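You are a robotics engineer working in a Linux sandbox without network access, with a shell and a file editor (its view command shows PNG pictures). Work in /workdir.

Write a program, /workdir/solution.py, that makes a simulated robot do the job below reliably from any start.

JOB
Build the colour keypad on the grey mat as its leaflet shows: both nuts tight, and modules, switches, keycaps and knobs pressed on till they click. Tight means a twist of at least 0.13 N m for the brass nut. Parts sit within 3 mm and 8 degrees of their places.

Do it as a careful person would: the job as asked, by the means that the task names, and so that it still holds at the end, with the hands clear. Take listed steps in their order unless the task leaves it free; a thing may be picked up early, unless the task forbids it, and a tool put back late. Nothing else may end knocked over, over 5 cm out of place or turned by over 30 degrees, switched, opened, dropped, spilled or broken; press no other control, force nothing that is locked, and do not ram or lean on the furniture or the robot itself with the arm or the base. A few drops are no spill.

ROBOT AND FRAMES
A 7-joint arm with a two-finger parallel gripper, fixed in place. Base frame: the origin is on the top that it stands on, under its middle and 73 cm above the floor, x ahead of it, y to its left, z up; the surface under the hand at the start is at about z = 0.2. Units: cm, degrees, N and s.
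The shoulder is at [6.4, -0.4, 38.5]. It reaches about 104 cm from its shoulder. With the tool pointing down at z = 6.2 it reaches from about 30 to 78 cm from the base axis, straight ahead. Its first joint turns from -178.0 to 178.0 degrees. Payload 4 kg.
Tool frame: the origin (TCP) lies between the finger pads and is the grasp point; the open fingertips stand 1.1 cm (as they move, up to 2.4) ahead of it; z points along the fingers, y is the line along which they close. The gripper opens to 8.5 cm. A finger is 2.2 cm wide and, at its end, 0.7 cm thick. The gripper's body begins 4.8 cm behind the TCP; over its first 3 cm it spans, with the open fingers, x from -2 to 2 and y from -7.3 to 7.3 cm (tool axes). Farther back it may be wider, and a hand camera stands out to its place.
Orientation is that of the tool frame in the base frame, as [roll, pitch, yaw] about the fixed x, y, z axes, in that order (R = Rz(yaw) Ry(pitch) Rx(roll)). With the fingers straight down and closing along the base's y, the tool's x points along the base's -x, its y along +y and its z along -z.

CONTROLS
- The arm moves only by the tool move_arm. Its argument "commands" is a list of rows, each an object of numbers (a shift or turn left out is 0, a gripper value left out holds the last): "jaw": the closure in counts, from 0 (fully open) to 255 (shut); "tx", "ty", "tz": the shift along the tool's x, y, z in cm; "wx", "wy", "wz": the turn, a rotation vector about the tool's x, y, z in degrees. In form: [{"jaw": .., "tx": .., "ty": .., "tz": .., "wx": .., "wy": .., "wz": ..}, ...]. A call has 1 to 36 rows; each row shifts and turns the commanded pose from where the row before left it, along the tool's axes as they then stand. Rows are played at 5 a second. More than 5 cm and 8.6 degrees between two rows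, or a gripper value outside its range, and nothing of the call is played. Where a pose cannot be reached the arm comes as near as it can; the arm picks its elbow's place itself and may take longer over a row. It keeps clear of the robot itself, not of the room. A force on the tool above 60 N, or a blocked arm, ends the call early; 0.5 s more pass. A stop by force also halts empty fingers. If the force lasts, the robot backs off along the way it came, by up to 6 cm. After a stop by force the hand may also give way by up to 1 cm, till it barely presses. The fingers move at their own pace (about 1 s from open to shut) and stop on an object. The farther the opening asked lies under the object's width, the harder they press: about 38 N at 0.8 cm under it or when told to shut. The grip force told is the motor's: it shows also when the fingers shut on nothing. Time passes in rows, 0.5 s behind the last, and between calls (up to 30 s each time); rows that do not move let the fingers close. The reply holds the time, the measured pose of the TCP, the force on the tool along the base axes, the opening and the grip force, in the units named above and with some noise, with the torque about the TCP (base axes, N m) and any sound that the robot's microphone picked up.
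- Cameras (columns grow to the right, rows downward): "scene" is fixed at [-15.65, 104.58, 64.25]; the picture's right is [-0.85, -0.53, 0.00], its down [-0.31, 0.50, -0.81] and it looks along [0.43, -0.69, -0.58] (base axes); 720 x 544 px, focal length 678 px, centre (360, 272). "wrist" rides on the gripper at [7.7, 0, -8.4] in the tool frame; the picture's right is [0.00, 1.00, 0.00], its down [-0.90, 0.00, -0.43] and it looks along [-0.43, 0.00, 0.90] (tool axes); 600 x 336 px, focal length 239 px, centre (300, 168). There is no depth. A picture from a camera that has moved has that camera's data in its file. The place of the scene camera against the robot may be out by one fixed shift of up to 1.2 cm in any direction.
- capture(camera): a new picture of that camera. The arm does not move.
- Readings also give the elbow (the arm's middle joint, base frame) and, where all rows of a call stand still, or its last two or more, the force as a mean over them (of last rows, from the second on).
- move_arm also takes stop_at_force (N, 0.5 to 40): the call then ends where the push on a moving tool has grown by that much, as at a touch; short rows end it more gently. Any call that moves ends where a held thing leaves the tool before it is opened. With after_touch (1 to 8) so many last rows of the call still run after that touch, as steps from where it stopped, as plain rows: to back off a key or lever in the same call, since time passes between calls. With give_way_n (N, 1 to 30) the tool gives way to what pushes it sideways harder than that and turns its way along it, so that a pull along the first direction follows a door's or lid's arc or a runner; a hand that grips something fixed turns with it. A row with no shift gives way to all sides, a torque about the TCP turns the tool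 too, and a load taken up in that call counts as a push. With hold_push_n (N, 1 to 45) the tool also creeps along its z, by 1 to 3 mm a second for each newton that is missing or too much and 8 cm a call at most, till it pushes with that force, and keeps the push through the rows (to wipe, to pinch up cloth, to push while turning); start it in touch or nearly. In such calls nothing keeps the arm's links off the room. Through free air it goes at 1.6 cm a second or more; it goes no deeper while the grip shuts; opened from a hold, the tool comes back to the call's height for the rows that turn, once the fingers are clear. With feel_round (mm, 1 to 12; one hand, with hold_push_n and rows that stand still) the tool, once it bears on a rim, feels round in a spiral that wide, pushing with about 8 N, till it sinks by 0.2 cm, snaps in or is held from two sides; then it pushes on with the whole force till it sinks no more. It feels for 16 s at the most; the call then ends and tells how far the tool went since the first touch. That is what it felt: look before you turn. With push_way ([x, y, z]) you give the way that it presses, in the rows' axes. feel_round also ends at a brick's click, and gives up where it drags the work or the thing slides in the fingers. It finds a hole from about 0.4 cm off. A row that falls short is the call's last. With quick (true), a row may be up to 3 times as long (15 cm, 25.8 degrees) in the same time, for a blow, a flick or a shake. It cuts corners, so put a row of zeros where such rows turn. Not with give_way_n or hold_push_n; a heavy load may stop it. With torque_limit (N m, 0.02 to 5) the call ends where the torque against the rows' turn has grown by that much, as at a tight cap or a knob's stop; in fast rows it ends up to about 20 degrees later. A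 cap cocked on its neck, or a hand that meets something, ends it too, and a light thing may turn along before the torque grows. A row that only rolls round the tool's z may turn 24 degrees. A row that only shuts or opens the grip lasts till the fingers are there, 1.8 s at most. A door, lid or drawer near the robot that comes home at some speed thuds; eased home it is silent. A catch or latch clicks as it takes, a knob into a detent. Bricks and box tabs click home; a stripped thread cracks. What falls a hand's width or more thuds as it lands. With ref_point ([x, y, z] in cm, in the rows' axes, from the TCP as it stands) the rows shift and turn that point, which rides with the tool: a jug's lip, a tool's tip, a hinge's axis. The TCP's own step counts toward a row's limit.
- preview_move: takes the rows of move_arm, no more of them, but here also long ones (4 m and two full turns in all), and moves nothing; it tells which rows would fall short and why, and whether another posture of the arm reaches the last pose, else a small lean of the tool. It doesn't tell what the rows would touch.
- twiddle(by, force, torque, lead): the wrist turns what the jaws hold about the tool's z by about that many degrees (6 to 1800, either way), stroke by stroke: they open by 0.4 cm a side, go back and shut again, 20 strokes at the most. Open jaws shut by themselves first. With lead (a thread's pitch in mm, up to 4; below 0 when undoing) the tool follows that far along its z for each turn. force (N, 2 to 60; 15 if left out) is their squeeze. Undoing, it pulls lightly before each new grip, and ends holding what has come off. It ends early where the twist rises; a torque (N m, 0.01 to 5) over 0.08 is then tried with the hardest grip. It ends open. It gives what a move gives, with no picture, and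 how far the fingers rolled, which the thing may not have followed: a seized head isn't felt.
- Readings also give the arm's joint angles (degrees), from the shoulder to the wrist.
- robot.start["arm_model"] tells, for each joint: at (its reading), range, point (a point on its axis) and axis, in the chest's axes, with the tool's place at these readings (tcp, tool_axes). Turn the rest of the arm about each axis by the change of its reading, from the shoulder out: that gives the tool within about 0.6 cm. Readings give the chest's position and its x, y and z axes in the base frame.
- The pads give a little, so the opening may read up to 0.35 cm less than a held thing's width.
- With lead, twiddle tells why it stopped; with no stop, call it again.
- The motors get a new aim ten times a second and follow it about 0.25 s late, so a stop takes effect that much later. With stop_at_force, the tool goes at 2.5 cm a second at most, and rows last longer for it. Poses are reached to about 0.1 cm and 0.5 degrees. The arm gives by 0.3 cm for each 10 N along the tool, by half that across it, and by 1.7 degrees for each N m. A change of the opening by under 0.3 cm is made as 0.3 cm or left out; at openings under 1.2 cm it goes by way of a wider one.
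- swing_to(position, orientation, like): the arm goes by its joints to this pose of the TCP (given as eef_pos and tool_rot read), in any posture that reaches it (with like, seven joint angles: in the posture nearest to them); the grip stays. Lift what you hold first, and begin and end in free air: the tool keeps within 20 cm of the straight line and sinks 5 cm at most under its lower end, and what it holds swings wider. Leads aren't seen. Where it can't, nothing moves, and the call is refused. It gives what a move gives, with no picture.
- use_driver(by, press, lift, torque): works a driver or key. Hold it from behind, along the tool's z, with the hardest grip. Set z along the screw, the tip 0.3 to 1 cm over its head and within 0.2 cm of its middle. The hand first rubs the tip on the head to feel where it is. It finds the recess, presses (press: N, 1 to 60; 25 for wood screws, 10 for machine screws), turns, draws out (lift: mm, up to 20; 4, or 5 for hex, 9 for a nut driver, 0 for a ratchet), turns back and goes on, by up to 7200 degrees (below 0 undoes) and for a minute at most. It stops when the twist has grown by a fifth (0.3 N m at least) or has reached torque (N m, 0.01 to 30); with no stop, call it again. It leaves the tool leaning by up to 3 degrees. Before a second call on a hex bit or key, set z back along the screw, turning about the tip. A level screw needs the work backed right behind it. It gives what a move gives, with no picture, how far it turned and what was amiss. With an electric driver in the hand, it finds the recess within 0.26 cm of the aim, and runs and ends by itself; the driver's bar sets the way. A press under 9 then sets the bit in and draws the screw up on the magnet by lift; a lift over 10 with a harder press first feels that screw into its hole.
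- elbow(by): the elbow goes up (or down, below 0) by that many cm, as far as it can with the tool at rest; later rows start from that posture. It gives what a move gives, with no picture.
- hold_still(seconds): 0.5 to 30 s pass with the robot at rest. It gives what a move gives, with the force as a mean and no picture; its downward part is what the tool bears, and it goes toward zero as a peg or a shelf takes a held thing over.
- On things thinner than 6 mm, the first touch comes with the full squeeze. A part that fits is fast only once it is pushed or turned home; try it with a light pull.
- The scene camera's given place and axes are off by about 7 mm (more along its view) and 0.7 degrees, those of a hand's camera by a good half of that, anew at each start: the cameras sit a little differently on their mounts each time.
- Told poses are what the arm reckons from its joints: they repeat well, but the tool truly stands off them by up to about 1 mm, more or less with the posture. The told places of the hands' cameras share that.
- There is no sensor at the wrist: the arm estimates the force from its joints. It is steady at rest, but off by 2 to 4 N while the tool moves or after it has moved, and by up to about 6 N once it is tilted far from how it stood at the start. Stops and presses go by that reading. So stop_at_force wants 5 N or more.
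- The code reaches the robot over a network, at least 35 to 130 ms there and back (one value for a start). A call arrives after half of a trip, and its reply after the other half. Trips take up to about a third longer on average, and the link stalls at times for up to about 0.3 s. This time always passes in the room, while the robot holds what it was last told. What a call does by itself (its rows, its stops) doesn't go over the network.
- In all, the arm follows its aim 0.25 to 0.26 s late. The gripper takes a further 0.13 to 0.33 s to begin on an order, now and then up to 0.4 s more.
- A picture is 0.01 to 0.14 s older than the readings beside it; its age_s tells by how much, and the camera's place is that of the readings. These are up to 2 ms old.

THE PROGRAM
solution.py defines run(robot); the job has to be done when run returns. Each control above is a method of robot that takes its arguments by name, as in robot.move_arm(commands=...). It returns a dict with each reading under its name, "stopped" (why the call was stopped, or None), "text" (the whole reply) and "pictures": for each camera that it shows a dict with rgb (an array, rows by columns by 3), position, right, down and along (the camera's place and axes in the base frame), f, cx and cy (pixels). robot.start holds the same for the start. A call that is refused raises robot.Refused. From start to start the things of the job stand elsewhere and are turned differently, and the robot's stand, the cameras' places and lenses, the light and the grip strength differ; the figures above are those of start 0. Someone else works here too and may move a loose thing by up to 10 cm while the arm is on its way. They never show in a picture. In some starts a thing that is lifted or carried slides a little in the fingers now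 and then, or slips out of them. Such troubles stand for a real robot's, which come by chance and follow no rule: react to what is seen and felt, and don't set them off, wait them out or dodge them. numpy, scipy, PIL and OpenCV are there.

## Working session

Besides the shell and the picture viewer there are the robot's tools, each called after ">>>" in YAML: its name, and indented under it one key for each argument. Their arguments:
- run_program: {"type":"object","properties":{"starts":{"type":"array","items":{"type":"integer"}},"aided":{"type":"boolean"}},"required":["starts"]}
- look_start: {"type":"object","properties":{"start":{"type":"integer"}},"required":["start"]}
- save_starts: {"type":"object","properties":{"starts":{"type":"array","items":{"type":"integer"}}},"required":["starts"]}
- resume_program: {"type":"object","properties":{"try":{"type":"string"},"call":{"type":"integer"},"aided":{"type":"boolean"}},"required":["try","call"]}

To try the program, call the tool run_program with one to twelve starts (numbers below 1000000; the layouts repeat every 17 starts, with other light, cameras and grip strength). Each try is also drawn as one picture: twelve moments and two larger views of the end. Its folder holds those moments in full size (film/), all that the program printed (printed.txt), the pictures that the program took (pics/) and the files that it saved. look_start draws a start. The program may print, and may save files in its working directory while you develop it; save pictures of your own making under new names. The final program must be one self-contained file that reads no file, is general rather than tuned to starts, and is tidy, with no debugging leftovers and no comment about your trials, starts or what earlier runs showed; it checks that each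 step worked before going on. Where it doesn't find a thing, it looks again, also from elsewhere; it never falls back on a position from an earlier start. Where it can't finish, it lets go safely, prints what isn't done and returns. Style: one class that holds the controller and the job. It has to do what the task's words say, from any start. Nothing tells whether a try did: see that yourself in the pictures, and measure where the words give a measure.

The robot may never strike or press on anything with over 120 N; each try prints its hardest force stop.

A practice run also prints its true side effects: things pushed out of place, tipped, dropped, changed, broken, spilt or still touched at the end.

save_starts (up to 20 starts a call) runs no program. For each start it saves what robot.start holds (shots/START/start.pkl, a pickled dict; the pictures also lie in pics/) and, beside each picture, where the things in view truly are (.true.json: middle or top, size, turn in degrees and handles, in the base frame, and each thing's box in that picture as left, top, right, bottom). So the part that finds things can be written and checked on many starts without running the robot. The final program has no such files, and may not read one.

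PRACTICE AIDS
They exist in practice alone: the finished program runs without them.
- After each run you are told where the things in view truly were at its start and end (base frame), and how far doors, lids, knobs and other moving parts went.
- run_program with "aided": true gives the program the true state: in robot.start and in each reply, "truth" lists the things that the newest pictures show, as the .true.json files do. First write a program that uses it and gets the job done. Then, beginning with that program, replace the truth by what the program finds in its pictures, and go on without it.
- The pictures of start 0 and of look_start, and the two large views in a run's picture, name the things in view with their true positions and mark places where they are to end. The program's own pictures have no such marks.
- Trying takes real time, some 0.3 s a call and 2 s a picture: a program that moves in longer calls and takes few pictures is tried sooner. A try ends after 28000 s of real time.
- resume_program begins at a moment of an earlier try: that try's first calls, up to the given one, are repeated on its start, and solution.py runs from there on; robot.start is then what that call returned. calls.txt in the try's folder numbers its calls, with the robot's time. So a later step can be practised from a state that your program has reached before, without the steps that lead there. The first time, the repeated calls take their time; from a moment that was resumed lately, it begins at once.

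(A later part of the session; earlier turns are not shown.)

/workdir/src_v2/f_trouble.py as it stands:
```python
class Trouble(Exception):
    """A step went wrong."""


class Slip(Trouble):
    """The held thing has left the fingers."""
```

```bash
cd /workdir && cat src/e_reach.py src/f_trouble.py src/g_controller.py
```

```text
# ------------------------------------------------------------------------------------ arm and room

SHOULDER = np.array([6.0, 0.0, 38.5])
UPPER_ARM, FOREARM, HAND_LENGTH = 42.1, 31.4, 30.95
STRETCH = (27.0, 72.0)
STAND = [block("dark", 24, 35, 6, 10.5, 0, 3.5), block("dark", 21, 14, 0, 45, 0.5),
         block("dark", 14, 14, 10, 90, -5.5, 17)]
ROBOT_SOLIDS = [block("dark", 24, 35, 6, 10.5, 0, 3.5), drum("dark", 12, 0, 6), drum("dark", 9, 10, 45)]
LEAFLET = shift(0, 17.8, -MAT_TOP) @ turn(x=60)
LEAFLET_BULK = [block("dark", 42.6, 33, -30, 0.2, 0, 15.5)]
OTHER_LEAFLET = [block("dark", 50, 36, -30, 0.8, -59, 16)]
MAT_HALF = np.array([27.5, 16.0])
OTHER_KIT = [block("dark", 13.2, 22, 0, 5.5, -38.4, -3), block("dark", 51, 30, 0, 15, -64.5, 1)]
HOVER = 6.3
LEANS = (-40, 60)
TIGHT = 0.17
JAW_OPENINGS = ((0.0, 0.48, 1.12, 1.84, 2.52, 3.52, 5.24, 6.84, 8.52), (255, 240, 220, 200, 180, 150, 100, 50, 0))


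def upright(position, heading):
    """The tool pose with the fingers straight down and the camera's side toward the heading."""
    return frame(*position, heading) @ turn(x=180)


def heading_of(tool):
    return np.degrees(np.arctan2(tool[0, 1], -tool[1, 1]))


def wrist_of(tool):
    """The middle of the wrist, from the shoulder."""
    return tool[:3, 3] - HAND_LENGTH * tool[:3, 2] - SHOULDER


def bearing_of(tool):
    wrist = wrist_of(tool)
    return np.degrees(np.arctan2(wrist[1], wrist[0]))


def in_reach(tool):
    wrist = wrist_of(tool)
    return STRETCH[0] <= norm(wrist) <= STRETCH[1] and norm(wrist[:2]) > 22


def natural_joints(tool, roll):
    """Roughly the joint angles for a tool pose with the elbow straight up and the forearm unturned."""
    wrist = wrist_of(tool)
    elbow = np.arccos(np.clip((wrist @ wrist - UPPER_ARM ** 2 - FOREARM ** 2) / (2 * UPPER_ARM * FOREARM), -1, 1))
    shoulder = np.arctan2(norm(wrist[:2]), wrist[2]) - np.arctan2(
        FOREARM * np.sin(elbow), UPPER_ARM + FOREARM * np.cos(elbow))
    hand = np.pi - np.arctan2(tool[:2, 2] @ unit(wrist[:2]), -tool[2, 2])
    return np.degrees([0, shoulder, 0, elbow, 0, hand - shoulder - elbow, 0]) + [bearing_of(tool), 0, 0, 0, 0, 0, roll]


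def lean_of(tool):
    return 180 - tilt_of(tool)


def leaned(tool, pivot, axis, angle):
    return shift(*pivot) @ turn(*(axis * angle)) @ shift(*-np.asarray(pivot)) @ tool


def backed(tool, distance):
    return tool @ shift(z=-distance)


def nearest_on(way, pose):
    """The pose nearest to a given one on the straight pieces between some poses."""
    def offset(other):
        step = inverse(pose) @ other
        return np.r_[step[:3, 3], rotation_vector(step) / 10]

    offsets = np.array([offset(other) for other in way])
    steps = np.diff(offsets, axis=0)
    shares = np.clip(-np.sum(offsets[:-1] * steps, 1) / np.maximum(np.sum(steps ** 2, 1), 1e-12), 0, 1)
    index = norm(offsets[:-1] + shares[:, None] * steps, axis=1).argmin()
    step = inverse(way[index]) @ way[index + 1]
    return way[index] @ shift(*(step[:3, 3] * shares[index])) @ turn(*(rotation_vector(step) * shares[index]))


def squared(grip):
    """A part's pose in the tool frame once the fingers have centred it and turned its faces flat against them."""
    across = np.sign(grip[1, 1]) * np.array([0.0, 1.0, 0.0])
    swing = np.cross(grip[:3, 1], across)
    middle = carry(grip, (0, 0, 0.7))
    swing = np.degrees(np.arcsin(min(norm(swing), 1))) * unit(swing)
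    return shift(middle[0], 0, middle[2]) @ turn(*swing) @ shift(*-middle) @ grip


def righting_cost(tip, lean):
    """How awkward it is to take a toppled part at some lean of the hand, and then to tip it up by one side."""
    afters = [lean + tip] if abs(tip) < 135 else [lean - 90, lean + 90]
    return min(1.5 * abs(after - np.clip(after, *LEANS)) + (lean ** 2 + after ** 2) / 200 for after in afters)


def finger_depth(tool, opening):
    """The height of the fingertips' lowest corner."""
    return carry(tool, oblong(2.2, opening + 1.4, fingertip(opening)))[:, 2].min()


def strung(outlines, count):
    """Points strung evenly along the sides of some outlines."""
    return np.vstack([outline + share * (np.roll(outline, 1, 0) - outline)
                      for outline in outlines for share in np.arange(count) / count])


@cache
def hand_points(opening):
    """Points on the outside of the fingers, the gripper, the camera and the wrist, in the tool frame."""
    tip, half = fingertip(opening), opening / 2
    fingers = [oblong(2.2, thick, tip - back, 0, side * (half + thick / 2))
               for side in (-1, 1) for back, thick in ((0, 0.7), (0.8, 0.75), (2.2, 1.3))]
    body = [oblong(3.2, 2.2, tip - 4.0, 0, side * (half + 1.1)) for side in (-1, 1)]
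    body += [oblong(4, 2 * max(half + 3.1, 5.5), z) for z in (-4.0, -7.8)]
    body += [oblong(4, 4.5, z, 8.2) for z in (-7.5, -12)] + [oblong(4, 4.5, -13, -8)]
    body += [disc(4.8, z)[::2] for z in (-9, -15, -22, -30)]
    return np.vstack([strung(fingers, 5), strung(body, 2)])


def bulk_points(thing):
    """Points on the outside of a thing, in its own frame."""
    return np.vstack([strung(body.levels, 5 if norm(body.high - body.low) < 8 else 30) for body in thing.bulk])


def distances(points, pose, solids):
    """The signed distance of each point from the nearest of the boxes round some solids."""
    low, high = np.array([body.low for body in solids]), np.array([body.high for body in solids])
    outside = np.abs(carry(inverse(pose), points)[:, None] - (low + high) / 2) - (high - low) / 2
    return (norm(outside.clip(0), axis=2) + outside.max(2).clip(max=0)).min(1)


class Trouble(Exception):
    """A step went wrong."""


class Stuck(Trouble):
    """The arm cannot get to a pose."""


class Slip(Trouble):
    """The held thing has left the fingers."""


class KeypadBuilder:
    """Drives the arm and builds the keypad."""

    def __init__(self, robot):
        self.robot = robot
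        self.state = robot.start
        self.aim = self.tool()
        self.opening = self.state["grip_width"]
        self.mount = inverse(self.aim) @ told_camera(robot.start["pictures"]["wrist"])
        self.neutral = neutral_colour(robot.start["pictures"]["wrist"]["rgb"])
        self.mat = None
        self.leaflet = None
        self.things = []
        self.held = None
        self.keypad = None
        self.done = []

    # ---- moving

    def tool(self):
        pose = shift(*self.state["eef_pos"])
        pose[:3, :3] = Rotation.from_euler("xyz", self.state["tool_rot"], degrees=True).as_matrix()
        return pose

    @property
    def roll(self):
        """How far the wrist stands rolled from its middle."""
        joints, tool = self.state["joint angles"], self.tool()
        return joints[4] + joints[6] + wrap(heading_of(tool) - bearing_of(tool) - joints[4] - joints[6])

    def call(self, control, **arguments):
        self.state = getattr(self.robot, control)(**arguments)
        return self.state

    def rows_along(self, path):
        rows = []
        for start, end in zip([self.aim, *path], path):
            step = inverse(start) @ end
            rows.append(dict(zip(("tx", "ty", "tz", "wx", "wy", "wz"),
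                                 np.r_[step[:3, 3], rotation_vector(step)].tolist())))
        return rows

    def play(self, path, opening=None, **options):
        """Moves through a list of poses; tells whether it came to the end without a stop."""
        for first in range(0, len(path), 36):
            piece = path[first:first + 36]
            rows = self.rows_along(piece)
            if opening is not None:
                self.opening = opening
                rows[0]["jaw"] = float(np.interp(opening, *JAW_OPENINGS))
            self.call("move_arm", commands=rows, **options)
            stopped = self.state["stopped"] or any("out of reach" in name for name in self.state)
            if "hold_push_n" in options or norm(self.tool()[:3, 3] - piece[-1][:3, 3]) > 1.0 and not stopped:
                self.aim = self.tool()
            elif stopped:
                on_line = "row's line" in self.state["text"]
                self.aim = nearest_on([self.aim, *piece], self.tool()) if on_line else self.tool()
            else:
                self.aim = piece[-1]
            self.check_hold()
            if stopped:
                return False
        return True

    def check_hold(self):
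        if self.held and (self.state["grip_width"] < PARTS[self.held.kind].width - 0.7
                          or "left the tool" in (self.state["stopped"] or "")):
            raise Slip(f"the {self.held.kind} slipped out of the fingers")

    def swing(self, goal, like):
        """Goes by the joints to a pose, in the posture nearest to some joint angles; tells whether it could."""
        try:
            self.call("swing_to", position=goal[:3, 3].tolist(), like=[float(angle) for angle in like],
                      orientation=Rotation.from_matrix(goal[:3, :3]).as_euler("xyz", degrees=True).tolist())
        except self.robot.Refused:
            return False
        self.aim = self.tool() if self.state["stopped"] else goal
        self.check_hold()
        return not self.state["stopped"]

    def align(self, goal, within=0.035, lever=1.0):
        """Makes the last short way to a pose in free air, as exactly as the arm can; lever weighs the turn."""
        for _ in range(2):
            self.swing(goal, self.state["joint angles"])
            error = inverse(goal) @ self.tool()
            if norm(error[:2, 3]) + lever * abs(error[1, 0]) < within:
                break

    def rise_to(self, height):
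        return self.aim[2, 3] >= height or self.glide(shift(z=height - self.aim[2, 3]) @ self.aim)

    def untwist(self):
        """Turns the elbow and the forearm back where they have drifted round."""
        joints = self.state["joint angles"]
        if max(abs(joints[2]), abs(joints[4])) > 48 and lean_of(self.aim) < 20 and self.rise_to(HOVER + 7):
            self.swing(self.aim, natural_joints(self.aim, np.clip(self.roll, -170, 170)))

    def regroup(self):
        """Brings the arm from wherever it has stuck to an easy posture over the mat."""
        home = upright(carry(self.mat, (0, -3, 24)), 0)
        home = upright(home[:3, 3], bearing_of(home))
        for _ in range(4):
            if self.rise_to(HOVER + 14):
                self.swing(home, natural_joints(home, 0))
                return
            self.play(self.line(self.aim, upright(home[:3, 3], heading_of(self.aim)))[:2])

    def can_follow(self, path):
        """Whether the arm says that it can go along a path."""
        path = [path[index] for index in np.linspace(0, len(path) - 1, min(len(path), 36)).astype(int)]
        reply = self.robot.preview_move(commands=self.rows_along(path))
        self.trace("preview", {k: v for k, v in reply.items() if k not in ("truth", "text")}, reply["text"][:300])
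        return "short by" not in reply["text"]

    def roll_at(self, goal):
        """How far the wrist would stand rolled from its middle at a pose."""
        roll = wrap(heading_of(goal) - bearing_of(goal))
        other = roll - np.sign(roll) * 360
        return other if abs(other) < 190 and abs(other - self.roll) < abs(roll - self.roll) else roll

    def line(self, start, goal, stride=4.5, sweep=None):
        """Poses on the straight way between two poses; sweep is the turn about the vertical."""
        first, last = heading_of(start), heading_of(goal)
        sweep = wrap(last - first) if sweep is None else sweep
        lean = rotation_vector(inverse(turn(z=-first) @ start) @ turn(z=-last) @ goal)
        way = goal[:3, 3] - start[:3, 3]
        count = int(max(1, np.ceil(norm(way) / stride), np.ceil((abs(sweep) + norm(lean)) / 8)))
        return [nudged(start, np.r_[way * share, 0, 0, sweep * share]) @ turn(*(lean * share))
                for share in np.arange(1, count + 1) / count]

    def glide(self, goal, opening=None, stride=4.5, rest=0, **options):
        return self.play(self.line(self.aim, goal, stride) + [goal] * rest, opening, **options)

    def route(self, goal, height):
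        """Up to a height of the TCP, across within reach, and down to the goal."""
        def raised(pose):
            return shift(z=max(0.0, height - pose[2, 3])) @ pose
        sweep = self.roll_at(goal) - self.roll + wrap(bearing_of(goal) - bearing_of(self.aim))
        sweep += wrap(heading_of(goal) - heading_of(self.aim) - sweep)
        across = self.line(raised(self.aim), raised(goal), 4.0, sweep)
        for index, pose in enumerate(across[:-1]):
            wrist = wrist_of(pose)
            radius = np.sqrt(max(np.clip(norm(wrist), *STRETCH) ** 2 - wrist[2] ** 2, 22 ** 2))
            across[index] = shift(*(unit(wrist[:2]) * radius - wrist[:2])) @ pose
        path = [self.aim]
        for pose in [raised(self.aim), *across, goal]:
            if not np.allclose(pose, path[-1], atol=1e-4):
                path += self.line(path[-1], pose, 4.9)
        return path[1:]

    def clear_route(self, goal, opening):
        """The lowest route to a pose that clears everything."""
        lowest = HOVER + fingertip(opening) * min(-goal[2, 2], -self.aim[2, 2])
        routes = []
        for height in (lowest, lowest + 4, lowest + 9, lowest + 16):
            path = self.route(goal, height)
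            room = min((self.room(pose, self.opening) for pose in path if pose[2, 3] > lowest - 0.01), default=9)
            routes.append((room, path))
            if room > 1.0:
                break
        return max(routes, key=lambda entry: entry[0])[1]

    def can_reach(self, tool):
        """Whether a pose can be come at and left along the fingers; only a far lean puts that in doubt."""
        if lean_of(tool) < 22:
            return True
        self.untwist()
        return self.can_follow(self.clear_route(backed(tool, 6), self.opening) + [backed(tool, 3), tool])

    def safe_stretch(self, path):
        """How many poses of a path can be played before a straight wrist might flip over."""
        rolls = np.unwrap([heading_of(pose) - bearing_of(pose) for pose in [self.aim, *path]], period=360)
        straight = [abs(natural_joints(pose, 0)[5]) < 28 for pose in path]
        rolled = np.cumsum(np.abs(np.diff(rolls)) * straight)
        return len(path) if not path or rolled[-1] < 80 else max(1, np.searchsorted(rolled, 65))

    def travel(self, goal, opening=None, rest=2):
        """Goes to a pose through free air."""
        stops = 0
        for _ in range(10):
            self.untwist()
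            path = self.clear_route(goal, self.state["grip_width"] if opening is None else opening)
            count = self.safe_stretch(path)
            if not self.play(path[:count] + [goal] * (rest if count == len(path) else 0), opening):
                self.trace("STUCK")
                self.regroup()
                stops += 1
            elif count == len(path):
                return
            if stops > 1:
                break
        raise Stuck("the arm could not get where it had to")

    def fixtures(self):
        """The robot's stand, the leaflet, and the kit next door with its leaflet."""
        return [(np.eye(4), STAND), (self.leaflet, LEAFLET_BULK), (self.mat, OTHER_KIT),
                (self.mat @ LEAFLET, OTHER_LEAFLET)]

    def clearances(self, points, ignore=()):
        """How far each of some points is from the room and the things in it."""
        if self.mat is None:
            return np.full(len(points), np.inf)
        low, high = points.min(0) - 5, points.max(0) + 5
        near = [thing for thing in self.things if thing not in ignore and (
            thing.kind not in SMALL or np.all((low < thing.pose[:3, 3]) & (thing.pose[:3, 3] < high)))]
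        return np.min([distances(points, pose, solids) for pose, solids in
                       self.fixtures() + [(thing.pose, thing.bulk) for thing in near]], axis=0)

    def room(self, tool, opening, ignore=()):
        """The clearance of the hand and what it holds."""
        points = hand_points(round(opening, 1))
        if self.held:
            points = np.vstack([points, carry(self.held.grip, bulk_points(self.held))])
        return self.clearances(carry(tool, points), ignore).min()

    def floor_at(self, point):
        return MAT_TOP if np.all(np.abs(carry(inverse(self.mat), point)[:2]) < MAT_HALF) else 0.0

    # ---- looking

    def look(self):
        picture, tool = self.robot.capture(camera="wrist")["pictures"]["wrist"], self.tool()
        view = make_view(picture, tool @ self.mount, self.neutral)
        view.tool = tool
        view.blockers = [(tool, finger_solids(self.state["grip_width"]))]
        if self.held:
            view.blockers.append((tool @ self.held.grip, self.held.bulk))
        return view

    def behind(self, view, things):
        """The view with what some things hide left out."""
        return SimpleNamespace(**{**vars(view), "blockers": view.blockers + [
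            (thing.pose, thing.bulk) for thing in things]})

    def viewpoint(self, target, distance, heading, pitch=12.0):
        """A pose from which the camera looks down on a point, leaning only as far as it has to."""
        tool = upright((0, 0, 0), heading) @ turn(y=pitch)
        sight = self.mount[:3, 3] + distance * np.array([-np.sin(np.radians(12)), 0, np.cos(np.radians(12))])
        tool = shift(*(target - carry(tool, sight))) @ tool
        axis = np.cross(UP, unit(np.append(target[:2] - SHOULDER[:2], 0)))
        for angle in sorted(range(-44, 45, 4), key=abs):
            pose = leaned(tool, target, axis, angle)
            low = carry(pose, hand_points(round(self.opening, 1)))[:, 2].min()
            if 30 < norm(wrist_of(pose)) < 71 and low > HOVER - 1 and self.room(pose, self.opening) > 1.5:
                return pose
        return None

    def look_at(self, target, distance, headings, pitch=12.0):
        for heading in headings:
            pose = self.viewpoint(np.asarray(target, float), distance, heading, pitch)
            if pose is not None:
                try:
                    self.travel(pose)
                except Stuck:
                    continue
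                return self.look()
        return None
```

```bash
cd /workdir && cat src/h_survey.py src/i_hand.py
```

```text
    # ---- taking stock

    def take_mat(self, pose):
        """Keeps the mat's frame with its y toward the leaflet, which stands on the side away from the robot."""
        self.mat = pose if carry(inverse(pose), SHOULDER)[1] < 0 else pose @ turn(z=180)
        self.leaflet = self.mat @ LEAFLET

    def views_of_the_table(self):
        """First the scene camera's picture, then pictures from high above, all round the robot."""
        picture = self.robot.start["pictures"]["scene"]
        yield [make_view(picture, told_camera(picture), neutral_colour(picture["rgb"]))]
        views = []
        for bearing in range(-100, 101, 40):
            pose = turn(z=bearing) @ upright((48, 0, 40), 0) @ turn(y=22)
            if self.swing(pose, natural_joints(pose, 0)):
                views.append(self.look())
        yield views

    def find_mat(self):
        """Finds the mat, takes its grey as the neutral colour, and gives a view of all of it."""
        for views in self.views_of_the_table():
            self.take_mat(scan(views, MODELS["mat"], MAT_TOP, (15, 0), 65, 1.5, range(180), True).pose)
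            yaw = yaw_of(self.mat)
            if view := self.look_at(carry(self.mat, (0, 6, 0)), 46, [yaw + 90]):
                spots = project(view, carry(self.mat, MODELS["mat"].point * 0.8))
                self.neutral = np.median(sample(cv2.blur(view.picture["rgb"], (5, 5)), spots[None])[0], axis=0)
                view = self.look()
                found = scan([view], MODELS["mat"], MAT_TOP, self.mat[:2, 3], 6, 2.5, yaw + np.arange(-5, 6), True)
                self.take_mat(refine([view], MODELS["mat"], found.pose).pose)
                if found.score > 0.15:
                    return view
            self.mat = None
        raise Trouble("the grey mat was not found")

    def survey(self, rows=(-18, -3.5, 11), columns=(-22, 0, 22)):
        heading, views = yaw_of(self.mat) + 90, []
        for index, across in enumerate(rows):
            for along in columns[::(-1) ** index]:
                views.append(self.look_at(carry(self.mat, (along, across, 0)), 23, [heading, heading + 180]))
        return [view for view in views if view]

    def search(self, views, kind, middle, within, heights):
        """The likeliest pose of a large part that lies at one of some heights, or None."""
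        found = max((scan(views, OUTLINES[kind], z, middle, within, 3.5, range(0, PARTS[kind].period, 2))
                     for z in heights), key=lambda entry: entry.score)
        return refine_long(views, MODELS[kind], found.pose).pose if found.score > PARTS[kind].chance else None

    def calibrate_camera(self, plate, far_views):
        """Finds how the wrist camera sits, from near and far views of the plate; gives the plate's pose."""
        radial = np.degrees(np.arctan2(plate[1, 3], plate[0, 3] - SHOULDER[0]))
        views = [self.look_at(carry(plate, (along, 0, 0.3)), 18.5, [radial + heading], pitch)
                 for along, heading, pitch in ((-4, -100, 0), (-4, 0, 20), (4, 0, -12), (4, 100, 0))]
        views = [view for view in views if view]
        if len(views) < 3:
            return None
        rough = calibrate(views, self.mount, plate, 1.0, [plate_in_view(view, plate) for view in views])
        level = RACK_TOP if rough.plate[2, 3] > 0.7 else MAT_TOP
        fit = calibrate(views, rough.mount, shift(z=level - rough.plate[2, 3]) @ rough.plate, 1e-3)
        if fit.support < 0.4:
            return None
        for view in far_views:
            view.camera = view.tool @ fit.mount
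            if refine([view], MODELS["plate"], fit.plate).support > 0.45:
                views.append(view)
        fit = calibrate(views, fit.mount, fit.plate, 1e-3)
        self.mount = fit.mount
        return fit.plate

    def take_stock(self):
        overview = self.find_mat()
        for _ in range(3):
            views = self.survey()
            plate = self.search(views, "plate", self.mat[:2, 3], 36, [RACK_TOP])
            if plate is not None and (plate := self.calibrate_camera(plate, views)) is not None:
                break
        else:
            raise Trouble("the plate was not found")
        for view in [overview, *views]:
            view.camera = view.tool @ self.mount
        self.take_mat(refine_long([overview], MODELS["mat"], self.mat, 1.6, 1.2).pose)
        self.take_mat(refine(views, MODELS["mat"], self.mat).pose)
        self.leaflet = refine_long([overview, *views], MODELS["leaflet"], self.leaflet, 4.4, 0.8).pose
        self.things = [Thing("plate", plate)]
        for kind, heights in (("board", [RACK_TOP, MAT_TOP]), ("base", [MAT_TOP]), ("rack", [MAT_TOP])):
            middle, within = (self.mat[:2, 3], 11) if kind == "rack" else (self.mat[:2, 3], 38)
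            pose = self.search([self.behind(view, self.things) for view in views], kind, middle, within, heights)
            if pose is not None:
                self.things.append(Thing(kind, pose))
        for view in views:
            self.note_parts(view, unproject(view, view.centre - (0, 40), 0), 24)

    def on_our_side(self, point):
        """Whether a point lies where this kit's parts can: not under the robot, the leaflet or the other kit."""
        along, across, _ = carry(inverse(self.mat), point)
        other_kit = along < -31 and -17 < across < 17
        leaflets = min(distances([point], pose, solids)[0] for pose, solids in self.fixtures()[1::2]) < 0.3
        return not other_kit and not leaflets and norm(point[:2]) > 13 and abs(along) < 45 and -36 < across < 28

    def note_parts(self, view, middle, within):
        """Adds what a view shows of small parts round a point to the evidence for each of them."""
        view = self.behind(view, [thing for thing in self.things if thing.kind not in SMALL])
        view.blockers.append((np.eye(4), ROBOT_SOLIDS))
        marks = [mark for mark in blobs(view, middle, within + 1.5) if self.on_our_side(mark.point)]
        fits = []
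        for mark in marks:
            for kind in SMALL:
                if norm(mark.colour[1:] - PARTS[kind].hue) < 0.42:
                    poses = [frame(*mark.point[:2], self.floor_at(mark.point), yaw)
                             for yaw in range(0, PARTS[kind].period, 10 if PARTS[kind].period > 15 else 15)]
                    fits.append(locate(view, kind, poses, max(PARTS[kind].width / 2.4, 1.0)))
        for thing in self.things:
            if thing.kind in SMALL and norm(thing.pose[:2, 3] - middle[:2]) < within:
                fits.append(locate(view, thing.kind, [thing.pose @ turn(z=yaw) for yaw in (-8, 0, 8)], 0.5))
        fits = sorted((fit for fit in fits if fit and fit.score > 0.2), key=lambda fit: -fit.score)
        for fit in fits:
            fit.merit = max(fit.score - PARTS[fit.kind].chance, -0.03)
        for fit in fits:
            if any(other.kind not in KEYS and other.kind != fit.kind and apart(other.pose, fit.pose) < 1.7
                   and other.merit > (0 if fit.kind in KEYS else max(fit.merit, 0)) for other in fits):
                fit.merit = -0.15
        kept = []
        for thing in self.things:
            if thing.kind in SMALL:
                same = [fit for fit in fits if fit.kind == thing.kind and apart(fit.pose, thing.pose) < 1.2]
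                fits = [fit for fit in fits if fit not in same]
                if same:
                    thing.merit += same[0].merit
                    thing.pose, thing.score = same[0].pose, same[0].score
                elif norm(thing.pose[:2, 3] - middle[:2]) < within and in_sight(
                        view, carry(thing.pose, oblong(2, 2, 0.9))).all():
                    if all(norm(mark.point[:2] - thing.pose[:2, 3]) > 1.7 for mark in marks):
                        continue
                    thing.merit, thing.score = thing.merit - 0.2, 0.0
            if thing.kind not in SMALL or thing.merit > 0:
                kept.append(thing)
        for fit in fits:
            if fit.merit > 0 and not any(
                    fit.kind == thing.kind and apart(fit.pose, thing.pose) < 1.2 for thing in kept):
                kept.append(fit)
        self.things = kept

    # ---- picking up and putting down

    def namesakes(self, thing):
        """A thing and every other guess at what lies in its place."""
        return [other for other in self.things if other is thing
                or thing.kind in SMALL and other.kind in SMALL and apart(other.pose, thing.pose) < 1.5]

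    def forget(self, things):
        self.things = [thing for thing in self.things if thing not in things]

    def grasp_options(self, thing, yaw):
        """Ways to take a thing that is to end at some yaw on the keypad, the handiest first."""
        entry, small, options = PARTS[thing.kind], thing.kind in SMALL, []
        grip = 0.1 if small and self.on_the_edge(thing) else entry.grip
        for spin in range(0, 360, min(entry.period, 180)):
            pose = thing.pose @ turn(z=spin)
            if small and abs(pose[2, 1]) > 0.1:
                continue
            later = abs(self.roll_at(upright(self.keypad.pose[:3, 3], yaw + spin))) if entry.period == 360 else 0
            for along in [0] if small else np.arange(-10, 10.1, 0.5):
                centre = thing.middle if small and thing.toppled else carry(pose, (along, 0, grip + 0.5))
                straight = upright(centre + UP * (fingertip(entry.width) - 0.5), yaw_of(pose))
                for lean in range(LEANS[0], LEANS[1] + 1, 5) if small else range(-30, 31, 5):
                    tool = leaned(straight, centre, straight[:3, 1], lean)
                    sunk = self.floor_at(centre) + 0.05 - finger_depth(tool, entry.width)
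                    tool = backed(tool, max(0, sunk) / -tool[2, 2])
                    if not in_reach(tool) or not in_reach(backed(tool, 5)):
                        continue
                    roll = abs(self.roll_at(tool))
                    if small and thing.toppled:
                        cost = righting_cost(tip_of(pose), lean) + roll / 10
                    else:
                        cost = 0.5 * abs(lean) + 8 * bool(lean) + 2 * abs(along) + max(roll, later) / 60
                    if roll < 190 - 1.5 * abs(lean):
                        options += [SimpleNamespace(tool=tool, opening=min(entry.width + 2 * gap, 8.5), spin=spin,
                                                    lean=lean, along=along, cost=cost + extra)
                                    for gap, extra in ((0.7, 0), (0.35, 3))]
        return sorted(options, key=lambda option: option.cost)

    def plan_grasp(self, thing):
        """The handiest way to take a thing that keeps the hand clear of the others, or None."""
        ignore, tight = self.namesakes(thing), []
        for option in self.grasp_options(thing, yaw_of(self.keypad.pose))[:400]:
            option.room = min(self.room(backed(option.tool, back), option.opening, ignore) - 0.1 * back
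                              for back in (0, 1.2, 2.5, 5))
            if option.room > 0.25 and self.can_reach(option.tool):
                return option
            if -0.1 < option.room <= 0.25:
                tight.append(option)
        tight.sort(key=lambda option: -option.room)
        return next((option for option in tight if self.can_reach(option.tool)), None)

    def approach(self, tool, opening=None):
        """Goes to where the fingertips wait over a pose, and looks."""
        tips = carry(tool, (0, 0, fingertip(self.opening if opening is None else opening)))
        self.travel(backed(tool, max(HOVER - tips[2], 2.0) / -tool[2, 2]), opening)
        return self.look()

    def close_in(self, goal, force=9.0, stride=0.5):
        """Goes straight to a pose, feeling for anything in the way; tells whether it got there."""
        return self.glide(goal, stride=stride, rest=1, stop_at_force=force)

    def set_opening(self, opening):
        self.play([self.aim], opening)

    def check_place(self, thing, view):
        """Corrects a thing's pose by a view; tells whether it is still there."""
        if thing.kind in SMALL:
            self.note_parts(view, thing.pose[:3, 3], 6.5)
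            return thing in self.things and thing.score > PARTS[thing.kind].chance - 0.08
        fit = refine_long([view], MODELS[thing.kind], thing.pose)
        self.trace("check", thing.kind, fit.support, inverse(thing.pose) @ fit.pose)
        if fit.support > 0.3:
            thing.pose = fit.pose
            self.note_parts(view, thing.pose[:3, 3], 9)
        return fit.support > 0.3

    def pick_up(self, thing):
        """Takes a thing and lifts it clear; gives the grasp used, or None if the thing was not as expected."""
        entry = PARTS[thing.kind]
        for _ in range(3):
            plan = self.plan_grasp(thing)
            if plan is None:
                raise Trouble(f"there is no room to take the {thing.kind}")
            before = thing.pose
            if not self.check_place(thing, self.approach(plan.tool, plan.opening)):
                return None
            thing.pose = nearest_twin(thing.kind, thing.pose, before)
            plan.tool = thing.pose @ inverse(before) @ plan.tool
            room = min(self.room(backed(plan.tool, back), plan.opening, self.namesakes(thing)) for back in (0, 2))
            if apart(thing.pose, before) < 0.8 and norm(rotation_vector(inverse(before) @ thing.pose)) < 8 \
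                    and room > min(plan.room, 0.25) - 0.15:
                break
        else:
            return None
        self.trace("grasp", thing.kind, thing.pose, thing.score, thing.merit, plan.lean, plan.along, plan.room)
        above = self.aim
        self.glide(backed(plan.tool, 2.2))
        arrived = self.close_in(plan.tool)
        if arrived:
            self.set_opening(0.0 if entry.width < 2.5 else entry.width - 1.5)
        if not arrived or abs(self.state["grip_width"] - entry.width + 0.1) > 0.4:
            self.set_opening(plan.opening)
            self.glide(above)
            return None
        pose = thing.pose @ turn(z=plan.spin if entry.period < 180 else 0)
        thing.grip = squared(inverse(self.tool()) @ pose)
        self.forget(self.namesakes(thing))
        self.held = thing
        self.glide(backed(self.aim, norm(above[:3, 3] - self.aim[:3, 3])), stride=1.5)
        return plan

    def release(self, rise=4.0):
        """Opens the fingers a little and draws them back."""
        width, self.held = self.state["grip_width"], None
        self.set_opening(min(width + (0.7 if width < 5 else 1.3), 8.5))
        self.glide(backed(self.aim, rise), rest=2)

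    def set_down(self, poses):
        """Puts the held thing down at the first of some poses that the hand can get to."""
        thing, width = self.held, self.state["grip_width"]
        for pose in poses:
            goal = pose @ inverse(thing.grip)
            goal = shift(z=max(0.03, self.floor_at(pose[:3, 3]) + 0.05 - finger_depth(goal, width))) @ goal
            ways = [shift(z=1.5) @ goal] + [backed(goal, back) for back in (0, 2.5, 5)]
            if all(map(in_reach, ways)) and abs(self.roll_at(goal)) < 165 - 1.5 * lean_of(goal) and all(
                    self.room(way, width + 1) > 0.4 for way in ways) and self.can_reach(goal):
                break
        else:
            raise Trouble(f"there is no room to put the {thing.kind} down")
        self.trace("set down", thing.kind, pose, lean_of(goal))
        self.travel(ways[0], rest=0)
        self.close_in(goal, 6.0 + lean_of(goal) / 15, 0.3)
        thing.pose, thing.merit = pose, 1.0
        self.things.append(thing)
        self.release()

    def free_poses(self, tips):
        """Poses for the held part on free spots of the mat, by its tip first and then by nearness to the hand."""
        thing = self.held
        spots = carry(self.mat, [(along, across, 0) for along in range(-24, 25, 2) for across in range(-13, 14, 2)])
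        radii, room = norm(spots[:, :2] - SHOULDER[:2], axis=1), self.clearances(spots + UP)
        cost = norm(spots - self.aim[:3, 3], axis=1) + 30 * (3.5 - room).clip(0) + 99 * (np.abs(radii - 49) > 17)
        for tip in tips:
            tool = turn(y=tip) @ inverse(thing.grip)
            if tool[2, 2] < 0 and LEANS[0] - 1 < np.degrees(np.arcsin(tool[2, 0])) < LEANS[1] + 1:
                roomy = (3 * np.abs(radii - 48) + 10 * (7 - room).clip(0)) * (abs(tip) > 45)
                for spot in spots[np.argsort(cost + roomy)][:60]:
                    poses = [resting(thing.kind, spot, yaw, tip) for yaw in range(0, 360, 20)]
                    yield from sorted(poses, key=lambda pose: abs(self.roll_at(pose @ inverse(thing.grip))))[:8]

    def put_aside(self):
        """Puts the held small part down as nearly upright as the hand can."""
        self.set_down(self.free_poses((0, 10, -10, 20, -20, 90, -90, 105, -105, 180)))

    def on_the_edge(self, thing):
        """Whether a small part lies so near the mat's edge that it may stand askew."""
        return abs((np.abs(carry(inverse(self.mat), thing.middle)[:2]) - MAT_HALF).max()) < 1.6

    def candidates(self, kind):
        """The likely places of a kind of part, the surest first."""
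        def lead(thing):
            return thing.merit - max((other.merit for other in self.namesakes(thing) if other is not thing), default=0)
        return sorted((thing for thing in self.things if thing.kind == kind and lead(thing) > 0),
                      key=lambda thing: -lead(thing))

    def look_round(self, point):
        """Notes the small parts within a hand's length of a point."""
        radial = np.degrees(np.arctan2(point[1], point[0] - SHOULDER[0]))
        for heading in (radial - 60, radial + 60):
            view = self.look_at(np.append(point[:2], 0), 22, [heading, heading + 180])
            if view:
                self.note_parts(view, point, 14)

    def find(self, kind):
        for attempt in range(3):
            if found := self.candidates(kind):
                return found[0]
            self.trace("search", kind)
            views = self.survey((-24, -10, 4, 12), (-26, -9, 9, 26))
            if kind in SMALL:
                for view in views:
                    self.note_parts(view, unproject(view, view.centre - (0, 40), 0), 24)
            else:
                pose = self.search([self.behind(view, self.things) for view in views], kind, self.mat[:2, 3], 38,
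                                   [RACK_TOP, MAT_TOP])
                if pose is not None:
                    self.things.append(Thing(kind, pose))
        raise Trouble(f"the {kind} was not found")

    def fetch(self, kind):
        """Takes a part so that it hangs straight under the fingers."""
        for _ in range(8):
            thing = self.find(kind)
            plan = self.pick_up(thing)
            if plan is None:
                self.trace("missed", kind, thing.pose, thing.score)
                self.forget([thing])
                self.look_round(thing.pose[:3, 3])
            elif kind in SMALL and (plan.lean or thing.toppled or self.on_the_edge(thing)):
                self.put_aside()
            else:
                return
        raise Trouble(f"the {kind} could not be taken")
```

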